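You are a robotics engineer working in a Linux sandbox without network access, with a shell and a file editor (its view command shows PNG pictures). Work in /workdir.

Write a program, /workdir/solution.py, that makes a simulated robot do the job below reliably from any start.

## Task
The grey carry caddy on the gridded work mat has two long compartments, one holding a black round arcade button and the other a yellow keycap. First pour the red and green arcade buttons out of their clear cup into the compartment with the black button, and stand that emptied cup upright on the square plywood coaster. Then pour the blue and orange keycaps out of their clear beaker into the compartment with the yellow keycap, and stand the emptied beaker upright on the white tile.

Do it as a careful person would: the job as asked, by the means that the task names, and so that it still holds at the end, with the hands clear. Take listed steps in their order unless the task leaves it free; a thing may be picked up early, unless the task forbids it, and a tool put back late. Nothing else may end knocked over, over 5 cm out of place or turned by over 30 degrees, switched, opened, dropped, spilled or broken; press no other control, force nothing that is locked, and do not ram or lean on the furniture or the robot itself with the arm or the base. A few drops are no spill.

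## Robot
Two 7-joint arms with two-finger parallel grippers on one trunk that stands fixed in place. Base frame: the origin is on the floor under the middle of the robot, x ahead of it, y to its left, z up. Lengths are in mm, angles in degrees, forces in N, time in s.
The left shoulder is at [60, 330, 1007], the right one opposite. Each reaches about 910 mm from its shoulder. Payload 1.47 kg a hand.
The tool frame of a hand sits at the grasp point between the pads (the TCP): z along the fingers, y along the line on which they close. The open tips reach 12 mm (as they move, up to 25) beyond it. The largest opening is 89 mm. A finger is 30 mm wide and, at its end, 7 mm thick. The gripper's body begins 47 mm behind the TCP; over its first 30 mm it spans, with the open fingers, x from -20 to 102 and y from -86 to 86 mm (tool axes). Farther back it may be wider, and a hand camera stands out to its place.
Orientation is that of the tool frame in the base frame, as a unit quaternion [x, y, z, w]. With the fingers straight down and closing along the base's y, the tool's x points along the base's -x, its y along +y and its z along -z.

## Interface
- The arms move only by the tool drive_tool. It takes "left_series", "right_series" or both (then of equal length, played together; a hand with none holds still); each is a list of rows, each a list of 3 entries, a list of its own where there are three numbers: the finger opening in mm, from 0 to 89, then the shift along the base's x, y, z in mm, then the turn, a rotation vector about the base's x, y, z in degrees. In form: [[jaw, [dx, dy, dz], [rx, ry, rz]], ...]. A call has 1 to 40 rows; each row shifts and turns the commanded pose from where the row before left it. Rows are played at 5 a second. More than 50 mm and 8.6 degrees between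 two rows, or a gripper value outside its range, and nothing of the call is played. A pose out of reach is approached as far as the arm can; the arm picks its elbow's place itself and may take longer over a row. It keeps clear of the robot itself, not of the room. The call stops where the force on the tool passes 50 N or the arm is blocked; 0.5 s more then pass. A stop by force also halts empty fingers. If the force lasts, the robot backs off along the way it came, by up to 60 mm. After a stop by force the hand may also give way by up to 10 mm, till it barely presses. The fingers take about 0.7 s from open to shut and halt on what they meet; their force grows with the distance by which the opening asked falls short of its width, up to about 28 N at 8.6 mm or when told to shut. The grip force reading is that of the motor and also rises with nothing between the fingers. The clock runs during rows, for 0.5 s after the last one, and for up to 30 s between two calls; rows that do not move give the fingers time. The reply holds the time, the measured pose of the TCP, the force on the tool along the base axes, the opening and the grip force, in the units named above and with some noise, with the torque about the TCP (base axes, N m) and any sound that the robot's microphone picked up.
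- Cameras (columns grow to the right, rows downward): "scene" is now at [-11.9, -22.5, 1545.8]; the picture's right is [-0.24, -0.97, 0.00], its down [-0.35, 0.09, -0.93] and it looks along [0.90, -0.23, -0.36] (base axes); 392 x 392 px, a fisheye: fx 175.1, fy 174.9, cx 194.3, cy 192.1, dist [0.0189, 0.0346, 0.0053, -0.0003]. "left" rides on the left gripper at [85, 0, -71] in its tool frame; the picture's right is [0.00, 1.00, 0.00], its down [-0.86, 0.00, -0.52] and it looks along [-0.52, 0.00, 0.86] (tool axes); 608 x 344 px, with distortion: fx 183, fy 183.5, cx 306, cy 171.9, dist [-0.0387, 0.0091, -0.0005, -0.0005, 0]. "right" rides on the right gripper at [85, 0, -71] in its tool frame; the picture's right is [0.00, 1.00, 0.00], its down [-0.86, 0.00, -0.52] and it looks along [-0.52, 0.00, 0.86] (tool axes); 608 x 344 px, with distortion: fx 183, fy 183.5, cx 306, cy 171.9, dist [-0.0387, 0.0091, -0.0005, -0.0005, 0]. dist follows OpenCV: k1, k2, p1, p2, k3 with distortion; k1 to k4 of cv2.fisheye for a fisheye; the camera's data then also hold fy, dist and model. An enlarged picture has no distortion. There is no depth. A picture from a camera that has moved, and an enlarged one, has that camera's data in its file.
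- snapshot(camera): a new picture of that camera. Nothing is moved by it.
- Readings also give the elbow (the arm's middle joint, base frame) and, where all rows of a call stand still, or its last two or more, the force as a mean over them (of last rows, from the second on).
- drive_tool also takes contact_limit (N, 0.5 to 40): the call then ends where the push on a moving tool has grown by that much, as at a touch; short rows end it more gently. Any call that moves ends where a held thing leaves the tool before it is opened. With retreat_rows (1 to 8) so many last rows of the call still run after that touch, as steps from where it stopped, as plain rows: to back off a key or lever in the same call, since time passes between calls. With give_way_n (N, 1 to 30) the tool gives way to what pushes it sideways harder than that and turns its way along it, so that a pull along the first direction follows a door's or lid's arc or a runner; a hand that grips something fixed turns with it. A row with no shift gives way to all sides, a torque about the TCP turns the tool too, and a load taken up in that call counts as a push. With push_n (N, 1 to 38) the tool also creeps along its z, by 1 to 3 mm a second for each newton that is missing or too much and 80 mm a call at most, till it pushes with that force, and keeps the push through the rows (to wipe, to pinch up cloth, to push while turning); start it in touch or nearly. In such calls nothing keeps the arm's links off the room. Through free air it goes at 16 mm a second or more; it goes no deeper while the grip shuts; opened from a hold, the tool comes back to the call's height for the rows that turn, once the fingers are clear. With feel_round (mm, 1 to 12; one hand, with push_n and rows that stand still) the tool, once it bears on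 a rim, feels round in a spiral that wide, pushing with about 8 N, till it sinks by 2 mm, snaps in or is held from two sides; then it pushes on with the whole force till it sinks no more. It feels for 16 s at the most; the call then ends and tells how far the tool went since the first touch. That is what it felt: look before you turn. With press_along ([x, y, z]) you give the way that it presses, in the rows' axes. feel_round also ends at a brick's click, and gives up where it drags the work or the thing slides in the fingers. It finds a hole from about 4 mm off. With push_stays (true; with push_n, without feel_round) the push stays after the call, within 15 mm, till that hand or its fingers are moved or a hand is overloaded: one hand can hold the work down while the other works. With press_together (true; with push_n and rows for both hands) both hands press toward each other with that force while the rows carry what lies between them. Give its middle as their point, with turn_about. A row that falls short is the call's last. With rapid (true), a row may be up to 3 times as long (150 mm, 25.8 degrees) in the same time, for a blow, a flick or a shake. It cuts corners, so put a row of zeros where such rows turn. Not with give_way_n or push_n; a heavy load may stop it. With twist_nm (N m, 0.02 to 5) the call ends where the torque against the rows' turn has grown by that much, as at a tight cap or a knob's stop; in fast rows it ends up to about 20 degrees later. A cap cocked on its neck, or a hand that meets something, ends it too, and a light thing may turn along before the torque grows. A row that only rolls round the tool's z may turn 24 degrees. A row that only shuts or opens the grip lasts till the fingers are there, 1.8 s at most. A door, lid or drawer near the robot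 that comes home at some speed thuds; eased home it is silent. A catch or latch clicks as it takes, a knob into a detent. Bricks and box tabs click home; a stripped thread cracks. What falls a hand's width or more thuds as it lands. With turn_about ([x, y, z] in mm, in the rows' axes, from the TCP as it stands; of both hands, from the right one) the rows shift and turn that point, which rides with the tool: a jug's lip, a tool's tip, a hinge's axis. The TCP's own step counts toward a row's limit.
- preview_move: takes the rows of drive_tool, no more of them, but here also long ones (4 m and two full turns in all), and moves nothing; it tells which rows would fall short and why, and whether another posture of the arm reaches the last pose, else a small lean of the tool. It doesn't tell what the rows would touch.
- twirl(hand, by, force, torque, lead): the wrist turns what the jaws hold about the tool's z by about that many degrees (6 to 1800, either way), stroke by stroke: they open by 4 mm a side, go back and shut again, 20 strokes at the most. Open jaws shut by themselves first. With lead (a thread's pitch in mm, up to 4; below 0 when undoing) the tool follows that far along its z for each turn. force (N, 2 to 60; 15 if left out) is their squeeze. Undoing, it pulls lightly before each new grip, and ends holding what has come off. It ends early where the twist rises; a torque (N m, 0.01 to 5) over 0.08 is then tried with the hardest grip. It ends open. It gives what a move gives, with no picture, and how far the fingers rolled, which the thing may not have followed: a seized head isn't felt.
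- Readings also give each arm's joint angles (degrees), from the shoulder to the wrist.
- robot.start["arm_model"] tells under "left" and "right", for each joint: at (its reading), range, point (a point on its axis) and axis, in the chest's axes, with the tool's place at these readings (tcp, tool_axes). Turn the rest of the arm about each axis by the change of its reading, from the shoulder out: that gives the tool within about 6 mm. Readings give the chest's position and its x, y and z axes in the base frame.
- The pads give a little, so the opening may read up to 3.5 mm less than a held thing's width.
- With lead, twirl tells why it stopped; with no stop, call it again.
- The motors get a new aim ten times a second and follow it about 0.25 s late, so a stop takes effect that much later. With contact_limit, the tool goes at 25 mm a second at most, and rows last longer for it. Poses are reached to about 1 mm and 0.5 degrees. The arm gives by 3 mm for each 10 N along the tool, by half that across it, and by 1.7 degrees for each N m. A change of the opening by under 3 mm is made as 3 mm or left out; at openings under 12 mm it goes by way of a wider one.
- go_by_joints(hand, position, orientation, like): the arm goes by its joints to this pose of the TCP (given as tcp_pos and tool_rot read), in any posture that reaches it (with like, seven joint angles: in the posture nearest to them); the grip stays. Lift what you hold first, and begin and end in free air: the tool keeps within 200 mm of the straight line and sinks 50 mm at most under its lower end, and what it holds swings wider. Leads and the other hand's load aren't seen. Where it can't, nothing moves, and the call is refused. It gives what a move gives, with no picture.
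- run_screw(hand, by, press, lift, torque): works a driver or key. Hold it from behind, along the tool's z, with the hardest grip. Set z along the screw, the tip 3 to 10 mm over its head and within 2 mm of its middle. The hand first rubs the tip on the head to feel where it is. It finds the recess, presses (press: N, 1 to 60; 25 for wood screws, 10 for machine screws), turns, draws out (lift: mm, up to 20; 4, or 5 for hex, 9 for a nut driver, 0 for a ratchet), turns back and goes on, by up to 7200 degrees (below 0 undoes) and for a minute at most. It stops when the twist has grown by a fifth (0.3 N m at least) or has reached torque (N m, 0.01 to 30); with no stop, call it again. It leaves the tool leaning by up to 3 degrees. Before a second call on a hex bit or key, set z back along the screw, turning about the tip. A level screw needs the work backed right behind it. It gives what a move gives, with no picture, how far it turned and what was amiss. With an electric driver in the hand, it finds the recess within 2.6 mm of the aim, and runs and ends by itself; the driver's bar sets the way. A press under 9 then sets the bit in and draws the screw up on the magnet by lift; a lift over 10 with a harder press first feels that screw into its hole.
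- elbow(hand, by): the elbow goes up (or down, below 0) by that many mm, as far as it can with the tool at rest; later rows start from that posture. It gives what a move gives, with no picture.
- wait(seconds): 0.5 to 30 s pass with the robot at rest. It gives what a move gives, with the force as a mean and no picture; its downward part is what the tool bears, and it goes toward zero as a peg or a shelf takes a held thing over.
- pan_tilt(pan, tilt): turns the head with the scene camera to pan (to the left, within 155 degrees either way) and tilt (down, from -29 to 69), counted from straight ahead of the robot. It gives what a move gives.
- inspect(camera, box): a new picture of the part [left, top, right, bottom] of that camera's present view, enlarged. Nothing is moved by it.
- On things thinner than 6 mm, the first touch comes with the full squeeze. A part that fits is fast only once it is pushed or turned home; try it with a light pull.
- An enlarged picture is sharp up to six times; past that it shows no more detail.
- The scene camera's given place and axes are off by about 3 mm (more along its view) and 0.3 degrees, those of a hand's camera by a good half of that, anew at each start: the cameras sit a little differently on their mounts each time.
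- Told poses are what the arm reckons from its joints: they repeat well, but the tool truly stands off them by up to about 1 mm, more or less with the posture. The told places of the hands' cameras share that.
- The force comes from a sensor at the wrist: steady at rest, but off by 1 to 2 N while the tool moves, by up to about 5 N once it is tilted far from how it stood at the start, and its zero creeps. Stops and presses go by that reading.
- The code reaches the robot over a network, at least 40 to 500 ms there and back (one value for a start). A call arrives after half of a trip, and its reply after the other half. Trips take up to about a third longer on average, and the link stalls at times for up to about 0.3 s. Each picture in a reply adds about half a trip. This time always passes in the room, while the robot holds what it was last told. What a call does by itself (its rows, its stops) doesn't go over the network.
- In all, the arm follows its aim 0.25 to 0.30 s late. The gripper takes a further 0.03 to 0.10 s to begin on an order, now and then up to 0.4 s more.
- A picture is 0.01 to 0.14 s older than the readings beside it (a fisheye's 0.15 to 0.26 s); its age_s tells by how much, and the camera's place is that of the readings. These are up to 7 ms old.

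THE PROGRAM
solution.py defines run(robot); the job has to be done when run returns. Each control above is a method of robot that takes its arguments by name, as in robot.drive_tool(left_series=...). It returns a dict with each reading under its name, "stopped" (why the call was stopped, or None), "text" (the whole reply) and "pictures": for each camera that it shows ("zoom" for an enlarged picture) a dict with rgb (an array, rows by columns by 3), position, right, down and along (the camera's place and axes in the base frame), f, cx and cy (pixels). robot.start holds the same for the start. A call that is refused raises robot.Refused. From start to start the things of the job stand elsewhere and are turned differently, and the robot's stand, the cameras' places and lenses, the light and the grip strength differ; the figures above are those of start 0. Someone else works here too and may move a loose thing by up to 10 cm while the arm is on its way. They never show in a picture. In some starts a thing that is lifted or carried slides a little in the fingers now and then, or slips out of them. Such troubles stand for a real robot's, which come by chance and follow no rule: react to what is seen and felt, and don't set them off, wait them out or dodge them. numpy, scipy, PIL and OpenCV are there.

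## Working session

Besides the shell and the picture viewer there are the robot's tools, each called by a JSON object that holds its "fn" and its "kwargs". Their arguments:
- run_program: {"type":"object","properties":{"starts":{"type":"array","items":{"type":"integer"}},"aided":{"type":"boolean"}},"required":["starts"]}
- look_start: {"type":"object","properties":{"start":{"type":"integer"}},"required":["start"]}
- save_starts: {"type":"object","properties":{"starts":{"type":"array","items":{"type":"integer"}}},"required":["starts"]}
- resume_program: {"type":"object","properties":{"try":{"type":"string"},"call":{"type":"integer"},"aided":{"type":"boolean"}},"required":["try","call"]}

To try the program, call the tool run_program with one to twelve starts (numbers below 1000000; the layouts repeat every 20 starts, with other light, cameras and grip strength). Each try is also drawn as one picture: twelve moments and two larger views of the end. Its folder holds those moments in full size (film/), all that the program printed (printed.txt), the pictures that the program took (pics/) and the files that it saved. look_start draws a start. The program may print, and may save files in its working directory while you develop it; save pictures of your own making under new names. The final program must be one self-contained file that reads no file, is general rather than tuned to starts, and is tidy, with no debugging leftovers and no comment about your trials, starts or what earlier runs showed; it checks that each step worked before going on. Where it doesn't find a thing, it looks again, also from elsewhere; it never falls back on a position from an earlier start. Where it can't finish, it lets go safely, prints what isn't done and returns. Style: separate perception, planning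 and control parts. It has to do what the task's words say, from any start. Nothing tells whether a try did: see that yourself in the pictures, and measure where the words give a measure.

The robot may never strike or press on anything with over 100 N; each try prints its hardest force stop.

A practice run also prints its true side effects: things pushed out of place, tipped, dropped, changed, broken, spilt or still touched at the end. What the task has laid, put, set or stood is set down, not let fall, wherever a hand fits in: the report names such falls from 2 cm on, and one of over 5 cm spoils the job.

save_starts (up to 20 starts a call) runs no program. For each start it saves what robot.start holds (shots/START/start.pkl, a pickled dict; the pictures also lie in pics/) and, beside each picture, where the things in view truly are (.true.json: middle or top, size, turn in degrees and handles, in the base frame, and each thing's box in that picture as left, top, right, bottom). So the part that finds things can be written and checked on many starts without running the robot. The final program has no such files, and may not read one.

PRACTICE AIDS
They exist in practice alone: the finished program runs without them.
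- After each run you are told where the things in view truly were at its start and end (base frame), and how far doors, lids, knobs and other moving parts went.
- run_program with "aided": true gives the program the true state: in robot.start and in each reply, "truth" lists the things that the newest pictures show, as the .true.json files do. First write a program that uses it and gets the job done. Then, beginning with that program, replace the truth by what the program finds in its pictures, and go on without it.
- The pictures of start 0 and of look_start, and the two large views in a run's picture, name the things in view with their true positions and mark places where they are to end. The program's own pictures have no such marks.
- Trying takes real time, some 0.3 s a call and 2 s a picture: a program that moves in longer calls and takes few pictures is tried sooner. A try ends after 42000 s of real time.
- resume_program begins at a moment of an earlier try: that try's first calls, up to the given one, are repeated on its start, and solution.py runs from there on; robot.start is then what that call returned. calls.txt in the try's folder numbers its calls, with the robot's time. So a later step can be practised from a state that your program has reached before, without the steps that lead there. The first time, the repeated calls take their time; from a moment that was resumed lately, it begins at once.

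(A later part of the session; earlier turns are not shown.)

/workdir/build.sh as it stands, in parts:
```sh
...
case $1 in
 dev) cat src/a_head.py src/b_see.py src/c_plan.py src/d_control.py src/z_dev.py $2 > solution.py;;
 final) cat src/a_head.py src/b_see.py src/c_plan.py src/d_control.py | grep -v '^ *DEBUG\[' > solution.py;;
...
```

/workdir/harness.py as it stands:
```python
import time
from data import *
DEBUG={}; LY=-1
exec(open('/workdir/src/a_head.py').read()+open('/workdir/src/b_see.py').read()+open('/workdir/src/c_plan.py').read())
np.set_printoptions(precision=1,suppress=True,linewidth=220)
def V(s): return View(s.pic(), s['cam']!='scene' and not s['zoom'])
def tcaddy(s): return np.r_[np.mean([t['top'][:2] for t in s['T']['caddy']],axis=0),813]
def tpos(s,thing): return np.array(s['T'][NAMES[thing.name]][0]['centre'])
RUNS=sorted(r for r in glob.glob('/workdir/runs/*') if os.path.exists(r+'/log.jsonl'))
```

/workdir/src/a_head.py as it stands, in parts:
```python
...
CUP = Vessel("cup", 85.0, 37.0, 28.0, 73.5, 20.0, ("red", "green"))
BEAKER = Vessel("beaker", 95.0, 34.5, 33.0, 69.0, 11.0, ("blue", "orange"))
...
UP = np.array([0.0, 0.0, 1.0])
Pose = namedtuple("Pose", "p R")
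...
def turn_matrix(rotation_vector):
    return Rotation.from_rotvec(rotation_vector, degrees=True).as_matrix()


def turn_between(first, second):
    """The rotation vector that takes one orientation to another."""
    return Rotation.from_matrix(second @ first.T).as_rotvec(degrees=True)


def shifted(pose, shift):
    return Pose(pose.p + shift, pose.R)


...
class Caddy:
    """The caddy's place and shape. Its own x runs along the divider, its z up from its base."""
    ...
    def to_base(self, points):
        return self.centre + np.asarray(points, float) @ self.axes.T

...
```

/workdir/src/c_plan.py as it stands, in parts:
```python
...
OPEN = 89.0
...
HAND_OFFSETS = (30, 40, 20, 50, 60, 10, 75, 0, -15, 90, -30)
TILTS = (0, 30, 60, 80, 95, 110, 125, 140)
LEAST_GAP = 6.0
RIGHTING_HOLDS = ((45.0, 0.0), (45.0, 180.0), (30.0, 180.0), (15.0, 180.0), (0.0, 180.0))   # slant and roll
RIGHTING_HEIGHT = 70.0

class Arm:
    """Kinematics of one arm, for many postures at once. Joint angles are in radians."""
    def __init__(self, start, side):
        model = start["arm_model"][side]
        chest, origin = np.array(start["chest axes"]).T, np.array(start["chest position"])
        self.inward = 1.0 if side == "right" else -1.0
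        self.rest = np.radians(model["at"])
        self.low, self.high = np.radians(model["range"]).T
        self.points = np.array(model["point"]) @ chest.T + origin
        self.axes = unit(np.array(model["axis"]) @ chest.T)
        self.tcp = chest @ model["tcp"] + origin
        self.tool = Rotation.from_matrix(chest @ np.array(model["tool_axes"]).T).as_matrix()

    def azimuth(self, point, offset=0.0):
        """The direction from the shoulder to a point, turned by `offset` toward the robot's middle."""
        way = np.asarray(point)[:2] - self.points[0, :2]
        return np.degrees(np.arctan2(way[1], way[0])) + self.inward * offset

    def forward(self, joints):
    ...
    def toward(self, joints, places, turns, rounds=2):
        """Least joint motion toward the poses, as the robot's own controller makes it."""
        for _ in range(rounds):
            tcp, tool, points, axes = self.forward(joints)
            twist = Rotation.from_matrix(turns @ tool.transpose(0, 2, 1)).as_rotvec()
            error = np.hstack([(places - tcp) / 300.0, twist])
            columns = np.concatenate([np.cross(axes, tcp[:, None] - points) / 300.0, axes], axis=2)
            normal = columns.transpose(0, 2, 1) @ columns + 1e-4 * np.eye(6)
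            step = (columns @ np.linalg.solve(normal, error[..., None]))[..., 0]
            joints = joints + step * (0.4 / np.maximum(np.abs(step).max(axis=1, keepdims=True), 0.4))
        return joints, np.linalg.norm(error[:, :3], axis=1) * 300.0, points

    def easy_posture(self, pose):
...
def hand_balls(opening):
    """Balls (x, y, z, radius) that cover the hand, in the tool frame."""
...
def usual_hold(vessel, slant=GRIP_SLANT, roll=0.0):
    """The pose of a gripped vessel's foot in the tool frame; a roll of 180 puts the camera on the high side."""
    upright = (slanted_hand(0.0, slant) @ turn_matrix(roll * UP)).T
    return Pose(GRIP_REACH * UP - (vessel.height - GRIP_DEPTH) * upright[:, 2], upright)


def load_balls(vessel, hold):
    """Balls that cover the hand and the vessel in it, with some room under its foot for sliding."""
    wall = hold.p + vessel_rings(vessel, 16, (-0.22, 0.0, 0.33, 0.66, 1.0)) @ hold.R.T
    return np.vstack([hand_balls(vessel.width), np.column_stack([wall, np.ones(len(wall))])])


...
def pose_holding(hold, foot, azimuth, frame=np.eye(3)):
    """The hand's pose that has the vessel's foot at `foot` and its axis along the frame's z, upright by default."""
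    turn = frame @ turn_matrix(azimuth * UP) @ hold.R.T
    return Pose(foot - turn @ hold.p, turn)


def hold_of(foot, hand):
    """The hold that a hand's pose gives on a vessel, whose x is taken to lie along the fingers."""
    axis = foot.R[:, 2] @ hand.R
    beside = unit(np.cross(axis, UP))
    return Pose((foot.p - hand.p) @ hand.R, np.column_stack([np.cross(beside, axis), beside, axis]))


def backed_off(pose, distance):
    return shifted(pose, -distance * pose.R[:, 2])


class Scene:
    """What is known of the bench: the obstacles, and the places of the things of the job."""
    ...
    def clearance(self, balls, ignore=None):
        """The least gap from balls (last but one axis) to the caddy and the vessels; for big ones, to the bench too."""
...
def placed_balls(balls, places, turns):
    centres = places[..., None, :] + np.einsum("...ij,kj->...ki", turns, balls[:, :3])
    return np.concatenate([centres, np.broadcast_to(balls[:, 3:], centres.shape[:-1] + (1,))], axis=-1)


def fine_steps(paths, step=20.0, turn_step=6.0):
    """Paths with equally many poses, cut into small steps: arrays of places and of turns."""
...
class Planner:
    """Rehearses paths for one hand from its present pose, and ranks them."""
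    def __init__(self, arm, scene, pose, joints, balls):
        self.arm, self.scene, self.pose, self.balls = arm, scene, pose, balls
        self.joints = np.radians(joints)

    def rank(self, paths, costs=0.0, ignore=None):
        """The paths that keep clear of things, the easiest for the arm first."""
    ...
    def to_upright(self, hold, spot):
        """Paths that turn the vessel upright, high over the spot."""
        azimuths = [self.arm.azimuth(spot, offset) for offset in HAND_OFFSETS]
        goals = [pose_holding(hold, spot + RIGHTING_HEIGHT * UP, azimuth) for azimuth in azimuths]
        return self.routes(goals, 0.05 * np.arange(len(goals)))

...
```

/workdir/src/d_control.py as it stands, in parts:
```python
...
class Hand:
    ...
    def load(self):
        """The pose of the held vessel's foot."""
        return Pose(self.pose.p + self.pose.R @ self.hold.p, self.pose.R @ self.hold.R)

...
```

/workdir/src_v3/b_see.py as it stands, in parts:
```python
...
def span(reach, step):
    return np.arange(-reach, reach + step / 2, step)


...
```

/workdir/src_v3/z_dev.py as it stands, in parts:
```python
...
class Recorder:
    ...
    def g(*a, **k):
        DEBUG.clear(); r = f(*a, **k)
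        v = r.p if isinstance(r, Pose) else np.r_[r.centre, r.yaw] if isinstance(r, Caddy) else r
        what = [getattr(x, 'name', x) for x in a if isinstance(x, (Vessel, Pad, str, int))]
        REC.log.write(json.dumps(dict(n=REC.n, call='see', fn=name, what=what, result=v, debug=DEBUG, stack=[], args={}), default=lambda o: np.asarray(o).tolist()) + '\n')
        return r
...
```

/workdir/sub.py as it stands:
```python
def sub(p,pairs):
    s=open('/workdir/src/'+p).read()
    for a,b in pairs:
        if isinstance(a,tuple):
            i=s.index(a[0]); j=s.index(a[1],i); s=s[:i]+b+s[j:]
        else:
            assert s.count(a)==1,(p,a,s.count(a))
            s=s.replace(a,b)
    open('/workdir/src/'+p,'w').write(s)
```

```bash
cd /workdir; cat > /tmp/t1.py <<'E'
import sys,pickle; sys.path.insert(0,'/workdir')
from harness import *
def state_at(run,n):
    st={}; sc=Scene(); seen={}
    for l in open(run+'/log.jsonl'):
        d=json.loads(l)
        if d['n']>n: break
        st.update({k:v for k,v in d.items() if k.startswith(('left_','right_'))})
        if d['call']=='see' and d['result'] is not None:
            if d['fn']=='find_table': sc.table=d['result']
            if d['fn']=='find_caddy': sc.caddy=Caddy(d['result'][:3],d['result'][3])
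            seen.setdefault((d['fn'],tuple(d['what'])),[]).append((d['result'],d['debug']))
    return st,sc,seen
if __name__=='__main__':
    st,sc,seen=state_at('/workdir/runs/031_start2',112)
    start=pickle.load(open('/workdir/shots/2/start.pkl','rb')); side='left'
    arm=Arm(start,side)
    print({k:v[-1] for k,v in seen.items()})
    origin=np.array(seen[('find_filled',('beaker',))][-1][0])
    ly=seen[('find_lying',('beaker',))][-1]
    turn=turn_matrix(ly[1]['az']*UP)@turn_matrix((0,90-np.degrees(np.arctan(1.5/95)),0))
    lying=Pose(np.array(ly[0]),turn)
    pose=Pose(np.array(st[side+'_tcp_pos']),Rotation.from_quat(st[side+'_tool_rot']).as_matrix())
    hold=hold_of(lying,shifted(pose,-60*UP))
    print(hold, pose)
    pl=Planner(arm,sc,pose,st[side+'_joint angles'],load_balls(BEAKER,hold))
    print('gap now',sc.clearance(placed_balls(pl.balls,*pose)))
    for off in HAND_OFFSETS:
        goal=pose_holding(hold,origin+RIGHTING_HEIGHT*UP,arm.azimuth(origin,off))
        P,T=fine_steps([[pose,goal]]); g=sc.clearance(placed_balls(pl.balls,P,T))[0]
        print(off,goal.p,np.linalg.norm(turn_between(pose.R,goal.R)).round(),g.round())
    r=pl.to_upright(hold,origin)
    print(len(r))
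    for p in r[:40]: print([q.p.round().tolist() for q in p])
E
python3 /tmp/t1.py
```

```text
{('find_table', ()): (812.0, {}), ('find_caddy', ()): ([704.0, -190.0, 812.0, 0.0], {'score': 0.4432728588581085}), ('find_filled', ('cup',)): ([656.0, -469.0, 812.0], {'score': [1.0, 0.38]}), ('find_pad', ('coaster',)): ([522.0, -635.0, 817.0], {'score': [0.3]}), ('find_filled', ('beaker',)): ([670.0, 69.0, 812.0], {'score': [1.0, 0.52]}), ('find_pad', ('tile',)): ([531.0, 48.5, 819.0], {'score': [0.62, 0.73, 0.7, 0.72, 0.53]}), ('piece_evidence', (1, 'black')): (0.0010218063835054636, {}), ('piece_evidence', (1, 'yellow')): (0.9241575598716736, {}), ('piece_evidence', (-1, 'black')): (0.6581861972808838, {}), ('piece_evidence', (-1, 'yellow')): (0.0, {}), ('find_black_side', ()): (-1, {'score': -1.58}), ('find_hold', ('cup',)): ([38.23664020860745, -2.0, 45.53541245693961], {'score': 0.51, 'change': [-6.0, -2.0, -1.0, 2.5]}), ('holds_pieces', ('cup',)): (False, {'share': [0.0, 0.0]}), ('find_standing', ('cup',)): ([528.0, -635.0, 817.0], {'score': [1.0, 0.38], 'each': [0.38]}), ('piece_evidence', (-1, 'red')): (0.5370038151741028, {}), ('piece_evidence', (-1, 'green')): (0.5894792675971985, {}), ('find_hold', ('beaker',)): ([47.35378602370558, -1.0, 52.626085932129804], {'score': 0.58, 'change': [-3.0, -1.0, -2.0, 1.0]}), ('find_lying', ('beaker',)): ([702.5519998388094, 78.78668875070697, 849.0000934728274], {'score': [1.0, 0.52], 'both': [0.52, 0.43], 'az': 10.0})}
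Pose(p=array([-69.,   1.,   5.]), R=array([[-0.,  0.,  1.],
       [-0., -1.,  0.],
       [ 1.,  0.,  0.]])) Pose(p=array([769.9,  93.7, 914.8]), R=array([[ 1. ,  0.2,  0.1],
       [ 0.2, -0.9, -0.3],
       [ 0. ,  0.3, -1. ]]))
gap now 102.09046595391754
30 [667.9  74.2 951. ] 98.0 [103. 102. 101. 100.  99.  98.  98.  97.  96.  96.  96.  95.  95.  95.  94.  94.  92.]
40 [668.8  74.5 951. ] 102.0 [103. 102. 101. 100. 100.  99.  99.  99.  98.  98.  98.  98.  98.  99.  98.  96.  92.]
20 [667.   73.7 951. ] 94.0 [102. 101. 100.  99.  98.  97.  96.  95.  94.  94.  93.  92.  92.  91.  90.  90.]
50 [669.8  74.6 951. ] 106.0 [103. 102. 101. 101. 100. 100. 100. 100. 100. 101. 101. 101. 101. 100.  98.  97.  96.  92.]
60 [670.7  74.5 951. ] 111.0 [103. 102. 102. 101. 101. 101. 101. 101. 101. 101. 100. 100.  99. 100.  99.  98.  97.  96.  92.]
10 [666.2  73.1 951. ] 92.0 [102. 101. 100.  99.  98.  96.  95.  94.  93.  92.  91.  90.  89.  88.  87.  86.]
75 [672.1  74.2 951. ] 120.0 [103. 102. 102. 101.  99.  99.  98.  97.  97.  98.  98.  98.  98.  98.  98.  99.  98.  97.  96.  92.]
0 [665.6  72.4 951. ] 90.0 [102. 101. 100.  98.  97.  96.  95.  93.  92.  91.  90.  89.  87.  86.  85.  84.]
-15 [664.8  71.1 951. ] 89.0 [101. 100.  99.  98.  96.  95.  93.  91.  88.  85.  80.  76.  72.  69.  65.]
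90 [673.4  73.4 951. ] 129.0 [103. 103. 101.  99.  98.  96.  95.  95.  94.  94.  94.  94.  95.  96.  96.  96.  97.  98.  98.  97.  96.  92.]
-30 [664.5  69.7 951. ] 90.0 [100.  98.  97.  95.  94.  92.  88.  85.  81.  76.  70.  65.  60.  55.  51.  47.]
27
[[770.0, 94.0, 962.0], [672.0, 74.0, 962.0], [672.0, 74.0, 951.0], [672.0, 74.0, 951.0]]
[[770.0, 94.0, 962.0], [671.0, 75.0, 962.0], [671.0, 75.0, 951.0], [671.0, 75.0, 951.0]]
[[770.0, 94.0, 962.0], [667.0, 74.0, 962.0], [667.0, 74.0, 951.0], [667.0, 74.0, 951.0]]
[[770.0, 94.0, 962.0], [668.0, 74.0, 962.0], [668.0, 74.0, 951.0], [668.0, 74.0, 951.0]]
[[770.0, 94.0, 962.0], [670.0, 75.0, 962.0], [670.0, 75.0, 951.0], [670.0, 75.0, 951.0]]
[[770.0, 94.0, 962.0], [673.0, 73.0, 962.0], [673.0, 73.0, 951.0], [673.0, 73.0, 951.0]]
[[770.0, 94.0, 962.0], [669.0, 74.0, 962.0], [669.0, 74.0, 951.0], [669.0, 74.0, 951.0]]
[[770.0, 94.0, 962.0], [665.0, 71.0, 962.0], [665.0, 71.0, 951.0], [665.0, 71.0, 951.0]]
[[770.0, 94.0, 962.0], [666.0, 73.0, 962.0], [666.0, 73.0, 951.0], [666.0, 73.0, 951.0]]
[[770.0, 94.0, 962.0], [666.0, 72.0, 962.0], [666.0, 72.0, 951.0], [666.0, 72.0, 951.0]]
[[770.0, 94.0, 962.0], [664.0, 70.0, 962.0], [664.0, 70.0, 951.0], [664.0, 70.0, 951.0]]
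[[770.0, 94.0, 1042.0], [672.0, 74.0, 1042.0], [672.0, 74.0, 951.0], [672.0, 74.0, 951.0]]
[[770.0, 94.0, 1042.0], [667.0, 74.0, 1042.0], [667.0, 74.0, 951.0], [667.0, 74.0, 951.0]]
[[770.0, 94.0, 1042.0], [671.0, 75.0, 1042.0], [671.0, 75.0, 951.0], [671.0, 75.0, 951.0]]
[[770.0, 94.0, 1042.0], [670.0, 75.0, 1042.0], [670.0, 75.0, 951.0], [670.0, 75.0, 951.0]]
[[770.0, 94.0, 1042.0], [668.0, 74.0, 1042.0], [668.0, 74.0, 951.0], [668.0, 74.0, 951.0]]
[[770.0, 94.0, 1042.0], [669.0, 74.0, 1042.0], [669.0, 74.0, 951.0], [669.0, 74.0, 951.0]]
[[770.0, 94.0, 1042.0], [664.0, 70.0, 1042.0], [664.0, 70.0, 951.0], [664.0, 70.0, 951.0]]
[[770.0, 94.0, 1042.0], [666.0, 73.0, 1042.0], [666.0, 73.0, 951.0], [666.0, 73.0, 951.0]]
[[770.0, 94.0, 1042.0], [665.0, 71.0, 1042.0], [665.0, 71.0, 951.0], [665.0, 71.0, 951.0]]
[[770.0, 94.0, 1042.0], [666.0, 72.0, 1042.0], [666.0, 72.0, 951.0], [666.0, 72.0, 951.0]]
[[770.0, 94.0, 1122.0], [673.0, 73.0, 1122.0], [673.0, 73.0, 951.0], [673.0, 73.0, 951.0]]
[[746.0, 89.0, 924.0], [722.0, 84.0, 933.0], [698.0, 78.0, 942.0], [673.0, 73.0, 951.0]]
[[770.0, 94.0, 1042.0], [673.0, 73.0, 1042.0], [673.0, 73.0, 951.0], [673.0, 73.0, 951.0]]
[[745.0, 89.0, 924.0], [721.0, 84.0, 933.0], [697.0, 79.0, 942.0], [672.0, 74.0, 951.0]]
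[[770.0, 94.0, 1122.0], [672.0, 74.0, 1122.0], [672.0, 74.0, 951.0], [672.0, 74.0, 951.0]]
[[770.0, 94.0, 1122.0], [671.0, 75.0, 1122.0], [671.0, 75.0, 951.0], [671.0, 75.0, 951.0]]
```

```bash
cd /workdir; cat >> /tmp/t1.py <<'E'
    print(np.degrees(arm.low),np.degrees(arm.high))
    for name,path in (('straight',[pose_holding(hold,origin+RIGHTING_HEIGHT*UP,arm.azimuth(origin,30))]),('top',r[0])):
        P,T=fine_steps([[pose]+path]); J=pl.joints[None]; print(name)
        for k in range(P.shape[1]):
            J,e,pts=arm.toward(J,P[:,k],T[:,k]); print(np.degrees(J[0]).round(),e.round(1),pts[0,3].round(),pts[0,4].round())
E
python3 /tmp/t1.py | tail -42; python3 - <<'E'
import json
for l in open('/workdir/runs/031_start2/log.jsonl'):
    d=json.loads(l)
    if d['n'] in (108,113) and d['call']!='see': print(d['extra'])
E
```

```text
[ 15.  93.   5. -22.  12.  91.  20.] [5.6] [337. 253. 931.] [ 627.  195. 1121.]
[ 15.  99.   5. -32.  13.  90.  17.] [3.3] [329. 253. 905.] [ 609.  199. 1110.]
[ 16. 105.   5. -40.  13.  88.  14.] [2.4] [318. 253. 881.] [ 590.  203. 1098.]
[ 16. 110.   5. -47.  14.  86.  11.] [2.1] [307. 254. 859.] [ 572.  207. 1084.]
[ 16. 114.   6. -52.  16.  82.   8.] [1.8] [294. 255. 839.] [ 555.  211. 1070.]
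[ 17. 118.   6. -57.  17.  79.   4.] [1.7] [281. 256. 821.] [ 540.  215. 1054.]
[ 18. 122.   7. -61.  19.  75.  -0.] [1.6] [267. 258. 805.] [ 527.  219. 1038.]
[ 18. 126.   8. -65.  22.  71.  -5.] [1.6] [253. 260. 791.] [ 515.  222. 1022.]
[ 19. 130.   8. -68.  25.  66. -10.] [1.6] [239. 261. 779.] [ 504.  224. 1006.]
[ 19. 133.   9. -70.  28.  62. -16.] [1.6] [225. 263. 768.] [495. 226. 990.]
[ 20. 136.  10. -72.  32.  58. -22.] [1.6] [212. 265. 759.] [487. 227. 974.]
[ 21. 139.  11. -73.  37.  54. -29.] [1.7] [200. 266. 752.] [480. 227. 960.]
[ 22. 141.  11. -74.  43.  51. -37.] [1.7] [189. 267. 746.] [475. 227. 946.]
[ 22. 143.  12. -75.  50.  48. -46.] [1.7] [180. 268. 742.] [470. 228. 935.]
[ 23. 145.  13. -75.  57.  47. -55.] [1.5] [172. 269. 738.] [467. 228. 925.]
[ 24. 146.  14. -75.  64.  46. -64.] [1.2] [166. 269. 736.] [464. 230. 916.]
top
[12. 67.  6. 22. 11. 82. 24.] [5.4] [ 335.  266. 1101.] [ 672.  183. 1153.]
[11. 63.  9. 28.  8. 81. 24.] [19.8] [ 322.  272. 1136.] [ 660.  179. 1161.]
[11. 63. 10. 26.  7. 83. 25.] [20.3] [ 347.  256. 1034.] [ 663.  192. 1173.]
[ 9. 54. 11. 43. 10. 72. 18.] [16.] [ 315.  281. 1153.] [ 654.  191. 1177.]
[ 6. 47. 14. 56. 12. 62. 12.] [8.1] [ 301.  294. 1179.] [ 638.  199. 1165.]
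[ 3. 43. 17. 65. 15. 55.  4.] [2.7] [ 294.  304. 1189.] [ 630.  207. 1157.]
[-1. 41. 20. 72. 19. 49. -4.] [1.6] [ 287.  314. 1200.] [ 619.  214. 1148.]
[ -4.  39.  24.  78.  23.  45. -12.] [1.] [ 281.  325. 1207.] [ 609.  220. 1138.]
[ -8.  38.  28.  82.  27.  41. -21.] [0.8] [ 277.  336. 1211.] [ 600.  226. 1130.]
[-13.  38.  33.  85.  31.  38. -30.] [0.7] [ 275.  348. 1213.] [ 594.  233. 1122.]
[-17.  38.  37.  88.  35.  37. -40.] [1.1] [ 274.  361. 1212.] [ 589.  240. 1114.]
[-21.  40.  42.  90.  39.  36. -49.] [1.6] [ 274.  374. 1209.] [ 585.  248. 1107.]
[-25.  41.  46.  91.  41.  36. -58.] [2.] [ 276.  388. 1204.] [ 584.  256. 1099.]
[-28.  44.  50.  92.  44.  37. -66.] [2.2] [ 278.  402. 1196.] [ 584.  265. 1091.]
[-31.  46.  53.  92.  45.  38. -74.] [2.2] [ 281.  415. 1187.] [ 585.  275. 1081.]
[-33.  49.  56.  92.  45.  40. -81.] [2.] [ 285.  426. 1177.] [ 588.  284. 1071.]
[-35.  52.  57.  92.  45.  43. -87.] [1.6] [ 289.  437. 1165.] [ 592.  293. 1060.]
[-36.  55.  59.  91.  45.  46. -92.] [1.2] [ 293.  445. 1152.] [ 597.  302. 1048.]
[-37.  58.  60.  89.  43.  49. -97.] [0.9] [ 298.  451. 1138.] [ 603.  310. 1036.]
[ -37.   62.   61.   87.   42.   53. -102.] [0.8] [ 303.  455. 1124.] [ 610.  316. 1024.]
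[ -36.   65.   61.   84.   40.   57. -106.] [1.] [ 309.  457. 1109.] [ 618.  322. 1012.]
[ -36.   68.   62.   81.   38.   62. -109.] [1.2] [ 315.  456. 1094.] [ 627.  326. 1000.]
[ -34.   71.   62.   77.   36.   67. -113.] [1.5] [ 321.  453. 1079.] [637. 329. 989.]
[ -34.   72.   62.   77.   36.   67. -113.] [0.1] [ 323.  452. 1074.] [638. 328. 980.]
[ -34.   72.   62.   77.   36.   67. -113.] [0.] [ 323.  452. 1074.] [638. 328. 980.]
['every row is in reach']
['left hand would fall short: row 1 (row 1: the arm is stretched; short by 48.0 mm and 0.0 degrees; another posture of the arm reaches the last pose)']
```

```bash
cd /workdir; cat > /tmp/t2.py <<'E'
import sys,pickle; sys.path.insert(0,'/workdir')
from harness import *
sc=Scene(); sc.table=812.; sc.caddy=Caddy((620,0,812),0)
B=hand_balls(OPEN)
for ves in (CUP,BEAKER):
  for x in (0,-60,-110):
    for y in (42,52,62,72,84):
        foot=sc.caddy.to_base((x,-y,4)); out=[]
        for slant in (70,78,84,89,96):
            best=[]
            for spin in span(30,10):
                g=pose_holding(usual_hold(ves,slant),foot,90+spin)
                best.append((min(sc.clearance(placed_balls(B,*backed_off(g,w))) for w in (0,20,40,70,105)),spin))
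            out.append('%5.1f@%3d'%max(best))
        print(ves.name,x,y,out)
E
python3 /tmp/t2.py
python3 - <<'E'
import json,glob,numpy as np
# least elbow angle by step in unaided nominal runs
from collections import defaultdict
m=defaultdict(list)
for r in glob.glob('/workdir/runs/*/log.jsonl'):
    for l in open(r):
        d=json.loads(l)
        if d['call'] in('drive_tool',) and 'args' in d:
            h='left' if 'left_series' in d['args'] else 'right'
            st=[s.split(':')[0] for s in d['stack']]
            k=[s for s in st if s not in('run','do','advance','follow','move','call','<genexpr>','feel_way')]
            if k: m[k[-1]].append(d[h+'_joint angles'][3])
for k,v in m.items(): print(k,len(v),np.percentile(v,[0,1,5,50]).round())
E
```

```text
cup 0 42 ['  3.7@  0', '  0.0@  0', '  4.1@  0', ' -0.5@  0', '-17.3@  0']
cup 0 52 [' 10.6@  0', '  8.5@  0', '  9.2@  0', '  9.5@  0', ' -7.3@  0']
cup 0 62 ['  2.7@  0', ' 13.8@  0', ' 16.3@  0', ' 17.5@  0', '  2.7@  0']
cup 0 72 [' -4.2@  0', '  6.0@  0', ' 13.7@  0', ' 20.1@  0', ' 12.5@  0']
cup 0 84 [' -9.8@  0', ' -1.8@  0', '  4.8@  0', ' 10.5@  0', ' 18.6@  0']
cup -60 42 ['  3.7@  0', '  0.0@  0', '  4.1@  0', ' -0.5@  0', '-17.3@  0']
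cup -60 52 [' 10.6@  0', '  8.5@  0', '  9.2@  0', '  9.5@  0', ' -7.3@  0']
cup -60 62 ['  2.7@  0', ' 13.8@  0', ' 16.3@  0', ' 17.5@  0', '  2.7@  0']
cup -60 72 [' -4.2@  0', '  6.0@  0', ' 13.7@  0', ' 20.1@  0', ' 12.5@  0']
cup -60 84 [' -9.8@  0', ' -1.8@  0', '  4.8@  0', ' 10.5@  0', ' 18.6@  0']
cup -110 42 [' -5.7@ 20', ' -7.8@ 20', ' -9.3@-30', '-10.8@ 20', '-17.1@-10']
cup -110 52 [' -2.8@ 30', ' -3.0@ 30', ' -4.5@ 30', ' -7.1@ 30', '-10.2@-20']
cup -110 62 [' -6.6@ 30', ' -4.5@ 30', ' -5.1@ 30', ' -6.6@ 30', ' -4.5@-30']
cup -110 72 ['-11.9@ 20', '-10.3@ 20', ' -9.3@-30', ' -7.3@-30', ' -4.5@-30']
cup -110 84 ['-16.2@  0', '-14.4@-20', '-12.7@-20', '-10.9@-30', ' -6.1@-30']
beaker 0 42 ['  5.0@  0', '  7.3@  0', '  7.0@  0', ' -0.5@  0', '-16.2@  0']
beaker 0 52 [' 14.7@  0', ' 14.1@  0', ' 17.0@  0', '  9.5@  0', ' -6.2@  0']
beaker 0 62 ['  9.9@  0', ' 20.2@  0', ' 23.3@  0', ' 19.5@  0', '  3.8@  0']
beaker 0 72 ['  4.2@  0', ' 13.4@  0', ' 20.4@  0', ' 26.1@  0', ' 13.6@  0']
beaker 0 84 [' -0.2@  0', '  6.9@  0', ' 12.7@  0', ' 17.3@  0', ' 21.4@  0']
beaker -60 42 ['  5.0@  0', '  7.3@  0', '  7.0@  0', ' -0.5@  0', '-16.2@  0']
beaker -60 52 [' 14.7@  0', ' 14.1@  0', ' 17.0@  0', '  9.5@  0', ' -6.2@  0']
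beaker -60 62 ['  9.9@  0', ' 20.2@  0', ' 23.3@  0', ' 19.5@  0', '  3.8@  0']
beaker -60 72 ['  4.2@  0', ' 13.4@  0', ' 20.4@  0', ' 26.1@  0', ' 13.6@  0']
beaker -60 84 [' -0.2@  0', '  6.9@  0', ' 12.7@  0', ' 17.3@  0', ' 21.4@  0']
beaker -110 42 [' -5.7@ 20', ' -4.9@ 30', ' -9.2@-30', '-10.6@ 20', '-16.0@-10']
beaker -110 52 ['  0.1@ 30', ' -2.1@ 30', ' -4.4@ 30', ' -7.1@ 30', ' -9.3@-20']
beaker -110 62 [' -5.7@ 30', ' -4.5@ 30', ' -5.0@ 30', ' -6.4@ 30', ' -4.4@-30']
beaker -110 72 ['-11.9@ 20', '-10.3@ 20', ' -9.2@-30', ' -7.2@-30', ' -4.4@-30']
beaker -110 84 ['-16.2@  0', '-14.3@-20', '-12.5@-20', '-10.7@-30', ' -6.0@-30']
survey 162 [90. 90. 90. 90.]
approach 542 [ 92.  97. 107. 122.]
set_jaw 440 [ 39.  64.  77. 119.]
pick_up 183 [ 92.  92.  99. 116.]
carry 336 [ 30.  59.  76. 101.]
tip 445 [ 58.  69.  82. 114.]
hover_over 307 [104. 104. 110. 135.]
drop 11 [109. 109. 109. 114.]
let_go 222 [ 21.  37.  76. 136.]
park 507 [ 20.  21.  44. 109.]
close_views 673 [ 24.  45.  69. 108.]
approach_again 40 [ 97. 101. 109. 120.]
set_down 141 [ 80.  94. 107. 132.]
look_into 115 [ 42.  77.  86. 112.]
drive 442 [ 21.  62.  84. 120.]
views_from_above 32 [ 80.  85.  97. 128.]
centre_wrist 46 [89. 89. 90. 90.]
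collect 9 [101. 103. 108. 127.]
stand 10 [ 62.  63.  64. 116.]
stand_up 68 [19. 26. 44. 77.]
withdraw 41 [ 82.  82.  86. 123.]
topple 9 [ 71.  71.  71. 122.]
overview 78 [50. 50. 51. 90.]
grip 2 [131. 131. 132. 133.]
```

```bash
cd /workdir; rm -rf src_v5a; cp -r src src_v5a; python3 - <<'E'
from sub import sub
sub('c_plan.py',[
("""LEAST_GAP = 6.0
""","""LEAST_GAP = 6.0
ELBOW, LEAST_BEND = 3, 20.0     # the joint that the robot never straightens fully, and by how much
"""),
("""        self.low, self.high = np.radians(model["range"]).T
""","""        self.low, self.high = np.radians(model["range"]).T
        self.low[ELBOW] = np.radians(LEAST_BEND)
"""),
("""axis=1, keepdims=True), 0.4))
""","""axis=1, keepdims=True), 0.4))
            joints[:, ELBOW] = np.maximum(joints[:, ELBOW], self.low[ELBOW])
"""),
])
E
python3 /tmp/t1.py | sed -n 17,70p
```

```text
90 [673.4  73.4 951. ] 129.0 [103. 103. 101.  99.  98.  96.  95.  95.  94.  94.  94.  94.  95.  96.  96.  96.  97.  98.  98.  97.  96.  92.]
-30 [664.5  69.7 951. ] 90.0 [100.  98.  97.  95.  94.  92.  88.  85.  81.  76.  70.  65.  60.  55.  51.  47.]
1
[[770.0, 94.0, 1122.0], [673.0, 73.0, 1122.0], [673.0, 73.0, 951.0], [673.0, 73.0, 951.0]]
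[-175. -116. -175.   20. -175.  -95. -175.] [175. 118. 175. 181. 175. 178. 175.]
straight
[ 14.  94.   3.  20.  13. 101.  26.] [192.3] [348. 256. 992.] [688. 170. 991.]
[ 15. 117.   1.  20.  16. 120.  29.] [474.3] [319. 258. 879.] [632. 173. 745.]
[ 15. 140.  -2.  20.  22. 140.  35.] [677.9] [251. 277. 785.] [488. 212. 535.]
[ 13. 163. -15.  20.  40. 160.  45.] [798.8] [153. 312. 725.] [278. 285. 398.]
[ 36. 141. -12.  58.  51. 186.  45.] [704.7] [145. 320. 722.] [188. 355. 375.]
[ 38. 112. -11. 104.  36. 204.  45.] [561.8] [228. 217. 789.] [188. 315. 454.]
[ 50.  73. -27. 145.  13. 243.  48.] [384.7] [282. 145. 936.] [222. 322. 639.]
[ 58.  43. -55. 142. -30. 289.  53.] [232.8] [ 237.  130. 1139.] [313. 312. 849.]
[ 37.  40. -45. 100. -72. 313.  90.] [83.9] [ 219.  203. 1225.] [ 486.  315. 1027.]
[ 33.  47. -40.  91. -69. 307.  90.] [3.7] [ 280.  229. 1181.] [ 591.  294. 1032.]
[ 33.  47. -39.  97. -61. 304.  78.] [4.1] [ 278.  225. 1181.] [ 575.  297. 1009.]
[ 34.  48. -39. 100. -54. 299.  68.] [3.3] [ 280.  222. 1176.] [565. 299. 986.]
[ 34.  49. -39. 102. -48. 293.  61.] [2.4] [ 284.  219. 1169.] [557. 300. 964.]
[ 33.  51. -38. 102. -44. 288.  54.] [1.7] [ 290.  217. 1159.] [554. 301. 944.]
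[ 33.  54. -37. 102. -41. 283.  49.] [1.4] [ 296.  215. 1148.] [553. 301. 924.]
[ 32.  56. -36. 101. -38. 278.  44.] [1.3] [ 302.  215. 1136.] [554. 301. 907.]
[ 31.  59. -35.  99. -36. 273.  40.] [1.2] [ 309.  215. 1123.] [558. 301. 890.]
top
[12. 66.  6. 23. 11. 82. 24.] [7.6] [ 333.  268. 1109.] [ 670.  183. 1156.]
[13. 73. 14. 20.  3. 92. 26.] [143.3] [ 348.  258. 1027.] [ 688.  178. 1067.]
[11. 65. 14. 20.  2. 86. 26.] [46.9] [ 324.  278. 1134.] [ 661.  184. 1169.]
[11. 64. 15. 20.  2. 88. 27.] [32.1] [ 320.  282. 1144.] [ 656.  191. 1192.]
[11. 63. 15. 20.  1. 89. 27.] [39.3] [ 317.  283. 1149.] [ 652.  192. 1204.]
[10. 62. 15. 20.  1. 90. 28.] [46.6] [ 314.  284. 1155.] [ 648.  193. 1217.]
[10. 60. 16. 20.  1. 91. 28.] [54.4] [ 311.  285. 1160.] [ 644.  195. 1230.]
[10. 59. 16. 20.  0. 92. 29.] [62.6] [ 308.  286. 1165.] [ 639.  196. 1242.]
[10. 58. 16. 20.  0. 93. 29.] [71.2] [ 305.  287. 1170.] [ 635.  198. 1253.]
[10. 57. 17. 20. -0. 94. 30.] [80.2] [ 302.  287. 1175.] [ 630.  199. 1264.]
[10. 56. 17. 20. -0. 95. 30.] [89.6] [ 299.  288. 1179.] [ 625.  200. 1275.]
[ 9. 55. 18. 20.  0. 95. 28.] [81.2] [ 296.  289. 1184.] [ 621.  202. 1286.]
[ 8. 55. 20. 20.  1. 93. 24.] [67.9] [ 295.  293. 1187.] [ 618.  208. 1294.]
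[ 6. 55. 23. 20.  3. 90. 18.] [48.5] [ 294.  299. 1188.] [ 618.  217. 1298.]
[ 3. 53. 27. 26.  5. 84. 11.] [20.1] [ 297.  307. 1186.] [ 620.  229. 1297.]
[-3. 46. 31. 41.  9. 75.  4.] [14.7] [ 290.  320. 1195.] [ 620.  240. 1287.]
[-7. 43. 34. 50. 13. 70. -3.] [3.5] [ 288.  331. 1199.] [ 620.  250. 1280.]
[-11.  41.  37.  56.  17.  66. -10.] [1.4] [ 282.  343. 1205.] [ 616.  259. 1271.]
[-15.  40.  41.  61.  21.  63. -18.] [0.5] [ 277.  354. 1209.] [ 613.  267. 1261.]
[-19.  39.  44.  64.  24.  61. -25.] [0.5] [ 274.  364. 1211.] [ 612.  275. 1252.]
[-22.  40.  47.  67.  27.  60. -32.] [0.8] [ 273.  373. 1210.] [ 611.  283. 1242.]
[-24.  41.  50.  68.  30.  60. -39.] [1.1] [ 274.  382. 1207.] [ 612.  290. 1232.]
[-26.  43.  52.  69.  32.  61. -46.] [1.2] [ 277.  391. 1202.] [ 615.  298. 1223.]
[-28.  45.  55.  69.  33.  62. -52.] [1.2] [ 280.  399. 1195.] [ 618.  305. 1213.]
[-29.  47.  57.  69.  34.  64. -58.] [1.2] [ 285.  405. 1186.] [ 624.  312. 1202.]
[-29.  50.  59.  68.  34.  66. -63.] [1.] [ 291.  410. 1176.] [ 630.  318. 1191.]
[-29.  53.  60.  66.  34.  69. -68.] [0.9] [ 298.  413. 1165.] [ 637.  323. 1180.]
[-29.  56.  62.  64.  34.  72. -72.] [0.9] [ 306.  414. 1152.] [ 646.  328. 1169.]
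[-28.  59.  63.  60.  33.  76. -76.] [1.1] [ 314.  412. 1138.] [ 655.  331. 1158.]
[-26.  62.  64.  56.  32.  80. -80.] [1.4] [ 323.  407. 1123.] [ 665.  333. 1148.]
```

```bash
cd /workdir; cp src_v5a/c_plan.py src/c_plan.py; python3 - <<'E'
from sub import sub
sub('c_plan.py',[
("""LEAST_GAP = 6.0
""","""LEAST_GAP = 6.0
ELBOW, STRETCHED = 3, 20.0      # the elbow's place among the joints, and its angle in a stretched arm
"""),
("""        self.low, self.high = np.radians(model["range"]).T
""","""        self.low, self.high = np.radians(model["range"]).T
        self.low[ELBOW] = np.radians(STRETCHED)
"""),
("""        self.joints = np.radians(joints)
""","""        self.joints = np.radians(joints)
        self.joints[ELBOW] = max(self.joints[ELBOW], np.radians(STRETCHED + 10.0))
"""),
])
E
python3 /tmp/t1.py | sed -n 19,85p; python3 - <<'E'
import sys,pickle; sys.path.insert(0,'/workdir')
from harness import *
start=pickle.load(open('/workdir/shots/2/start.pkl','rb')); arm=Arm(start,'left')
for e in range(0,50,5):
    J=np.radians([[12.6,70.4,5,e,11.3,82.4,23.5]]); t,R,P,A=arm.forward(J); print(e,np.linalg.norm(P[0,5]-P[0,1]).round(1))
E
```

```text
18
[[746.0, 89.0, 924.0], [722.0, 84.0, 933.0], [698.0, 78.0, 942.0], [673.0, 73.0, 951.0]]
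[[745.0, 89.0, 924.0], [721.0, 84.0, 933.0], [697.0, 79.0, 942.0], [672.0, 74.0, 951.0]]
[[745.0, 89.0, 924.0], [720.0, 84.0, 933.0], [696.0, 79.0, 942.0], [671.0, 75.0, 951.0]]
[[745.0, 89.0, 924.0], [720.0, 84.0, 933.0], [695.0, 79.0, 942.0], [670.0, 75.0, 951.0]]
[[744.0, 88.0, 924.0], [717.0, 82.0, 933.0], [691.0, 76.0, 942.0], [664.0, 70.0, 951.0]]
[[745.0, 89.0, 924.0], [719.0, 84.0, 933.0], [694.0, 79.0, 942.0], [669.0, 74.0, 951.0]]
[[744.0, 89.0, 924.0], [719.0, 84.0, 933.0], [693.0, 79.0, 942.0], [668.0, 74.0, 951.0]]
[[744.0, 89.0, 924.0], [718.0, 84.0, 933.0], [693.0, 79.0, 942.0], [667.0, 74.0, 951.0]]
[[744.0, 89.0, 924.0], [718.0, 83.0, 933.0], [692.0, 78.0, 942.0], [666.0, 73.0, 951.0]]
[[744.0, 88.0, 924.0], [717.0, 82.0, 933.0], [691.0, 77.0, 942.0], [665.0, 71.0, 951.0]]
[[744.0, 88.0, 924.0], [718.0, 83.0, 933.0], [692.0, 78.0, 942.0], [666.0, 72.0, 951.0]]
[[770.0, 94.0, 1122.0], [673.0, 73.0, 1122.0], [673.0, 73.0, 951.0], [673.0, 73.0, 951.0]]
[[770.0, 94.0, 1042.0], [673.0, 73.0, 1042.0], [673.0, 73.0, 951.0], [673.0, 73.0, 951.0]]
[[770.0, 94.0, 962.0], [673.0, 73.0, 962.0], [673.0, 73.0, 951.0], [673.0, 73.0, 951.0]]
[[770.0, 94.0, 1122.0], [672.0, 74.0, 1122.0], [672.0, 74.0, 951.0], [672.0, 74.0, 951.0]]
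[[770.0, 94.0, 962.0], [672.0, 74.0, 962.0], [672.0, 74.0, 951.0], [672.0, 74.0, 951.0]]
[[770.0, 94.0, 1042.0], [672.0, 74.0, 1042.0], [672.0, 74.0, 951.0], [672.0, 74.0, 951.0]]
[[770.0, 94.0, 1122.0], [671.0, 75.0, 1122.0], [671.0, 75.0, 951.0], [671.0, 75.0, 951.0]]
[-175. -116. -175.   20. -175.  -95. -175.] [175. 118. 175. 181. 175. 178. 175.]
straight
[11. 50.  6. 57. 13. 61. 17.] [72.6] [ 326.  270. 1127.] [ 663.  180. 1090.]
[10. 44.  7. 68. 15. 51. 11.] [4.4] [ 294.  280. 1185.] [ 626.  183. 1124.]
[ 9. 40.  9. 77. 17. 42.  6.] [3.3] [ 281.  286. 1202.] [ 605.  184. 1114.]
[ 7. 36. 12. 85. 19. 33. -0.] [2.5] [ 270.  293. 1215.] [ 585.  184. 1104.]
[ 4. 34. 16. 92. 23. 25. -8.] [2.3] [ 262.  300. 1224.] [ 567.  184. 1093.]
[ -0.  33.  22.  97.  28.  18. -17.] [2.4] [ 257.  310. 1230.] [ 549.  182. 1083.]
[ -7.  32.  30. 101.  33.  10. -28.] [2.5] [ 255.  324. 1232.] [ 534.  179. 1075.]
[-15.  35.  42. 105.  38.   3. -40.] [4.] [ 257.  345. 1230.] [ 521.  177. 1071.]
[-25.  40.  55. 108.  40.  -4. -51.] [10.9] [ 264.  379. 1219.] [ 510.  178. 1069.]
[-33.  48.  67. 111.  38. -12. -60.] [18.9] [ 274.  419. 1193.] [ 500.  183. 1064.]
[-39.  56.  74. 114.  32. -18. -66.] [16.2] [ 285.  452. 1158.] [ 490.  188. 1049.]
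[-42.  65.  79. 117.  24. -22. -71.] [10.2] [ 292.  475. 1123.] [ 481.  193. 1031.]
[-45.  72.  81. 119.  17. -24. -75.] [6.4] [ 295.  492. 1090.] [ 473.  199. 1014.]
[-47.  79.  83. 121.  10. -24. -78.] [4.3] [ 295.  506. 1057.] [466. 206. 997.]
[-49.  85.  84. 123.   3. -24. -82.] [3.1] [ 291.  516. 1025.] [462. 212. 981.]
[-51.  92.  84. 123.  -4. -22. -86.] [2.2] [286. 523. 992.] [459. 219. 965.]
[-52.  98.  85. 124. -10. -18. -90.] [1.6] [278. 527. 960.] [458. 226. 950.]
top
[10. 54.  7. 49. 14. 66. 16.] [58.8] [ 324.  272. 1132.] [ 662.  184. 1100.]
[ 8. 51.  9. 57. 16. 61.  9.] [2.1] [ 313.  285. 1157.] [ 652.  196. 1128.]
[ 6. 47. 12. 64. 19. 56.  2.] [1.5] [ 307.  294. 1170.] [ 643.  204. 1122.]
[ 3. 45. 15. 69. 22. 52. -5.] [0.8] [ 302.  304. 1179.] [ 635.  212. 1116.]
[ -0.  44.  18.  73.  25.  49. -12.] [0.5] [ 298.  314. 1185.] [ 628.  219. 1110.]
[ -3.  43.  22.  76.  28.  46. -20.] [0.5] [ 296.  324. 1189.] [ 622.  227. 1104.]
[ -7.  43.  25.  79.  31.  45. -27.] [0.6] [ 294.  334. 1191.] [ 618.  234. 1099.]
[-10.  43.  29.  80.  34.  44. -35.] [0.8] [ 294.  345. 1191.] [ 615.  242. 1094.]
[-13.  44.  32.  82.  37.  44. -42.] [1.] [ 294.  355. 1189.] [ 613.  250. 1088.]
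[-16.  45.  35.  83.  39.  45. -49.] [1.2] [ 295.  365. 1186.] [ 613.  259. 1082.]
[-18.  46.  38.  83.  41.  46. -56.] [1.3] [ 297.  375. 1182.] [ 614.  268. 1076.]
[-21.  48.  40.  83.  42.  48. -62.] [1.3] [ 299.  385. 1176.] [ 616.  276. 1070.]
[-23.  50.  42.  82.  43.  50. -68.] [1.2] [ 302.  393. 1168.] [ 619.  285. 1062.]
[-24.  52.  44.  82.  43.  52. -73.] [1.1] [ 305.  401. 1160.] [ 623.  293. 1055.]
[-25.  54.  46.  80.  43.  55. -78.] [0.9] [ 309.  407. 1150.] [ 627.  301. 1046.]
[-26.  57.  47.  78.  42.  58. -82.] [0.8] [ 313.  412. 1139.] [ 633.  308. 1038.]
[-27.  59.  48.  76.  42.  62. -86.] [0.8] [ 318.  416. 1128.] [ 639.  315. 1029.]
[-27.  62.  49.  73.  41.  66. -90.] [0.9] [ 323.  418. 1115.] [ 647.  320. 1020.]
[-26.  65.  50.  70.  39.  70. -93.] [1.] [ 328.  417. 1102.] [ 654.  325. 1010.]
[-25.  68.  51.  66.  38.  74. -96.] [1.2] [ 334.  415. 1087.] [ 663.  328. 1001.]
[-24.  71.  52.  61.  36.  79. -99.] [1.5] [ 339.  409. 1072.] [672. 330. 993.]
[ -22.   74.   53.   55.   35.   84. -101.] [1.9] [ 345.  401. 1056.] [682. 332. 984.]
[ -19.   78.   54.   48.   33.   90. -103.] [2.4] [ 350.  388. 1038.] [691. 332. 976.]
[ -15.   83.   55.   37.   32.   97. -104.] [3.5] [ 355.  368. 1016.] [701. 331. 967.]
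0 636.0
5 641.0
10 644.7
15 647.3
20 648.6
25 648.7
30 647.6
35 645.2
40 641.6
45 636.9
```

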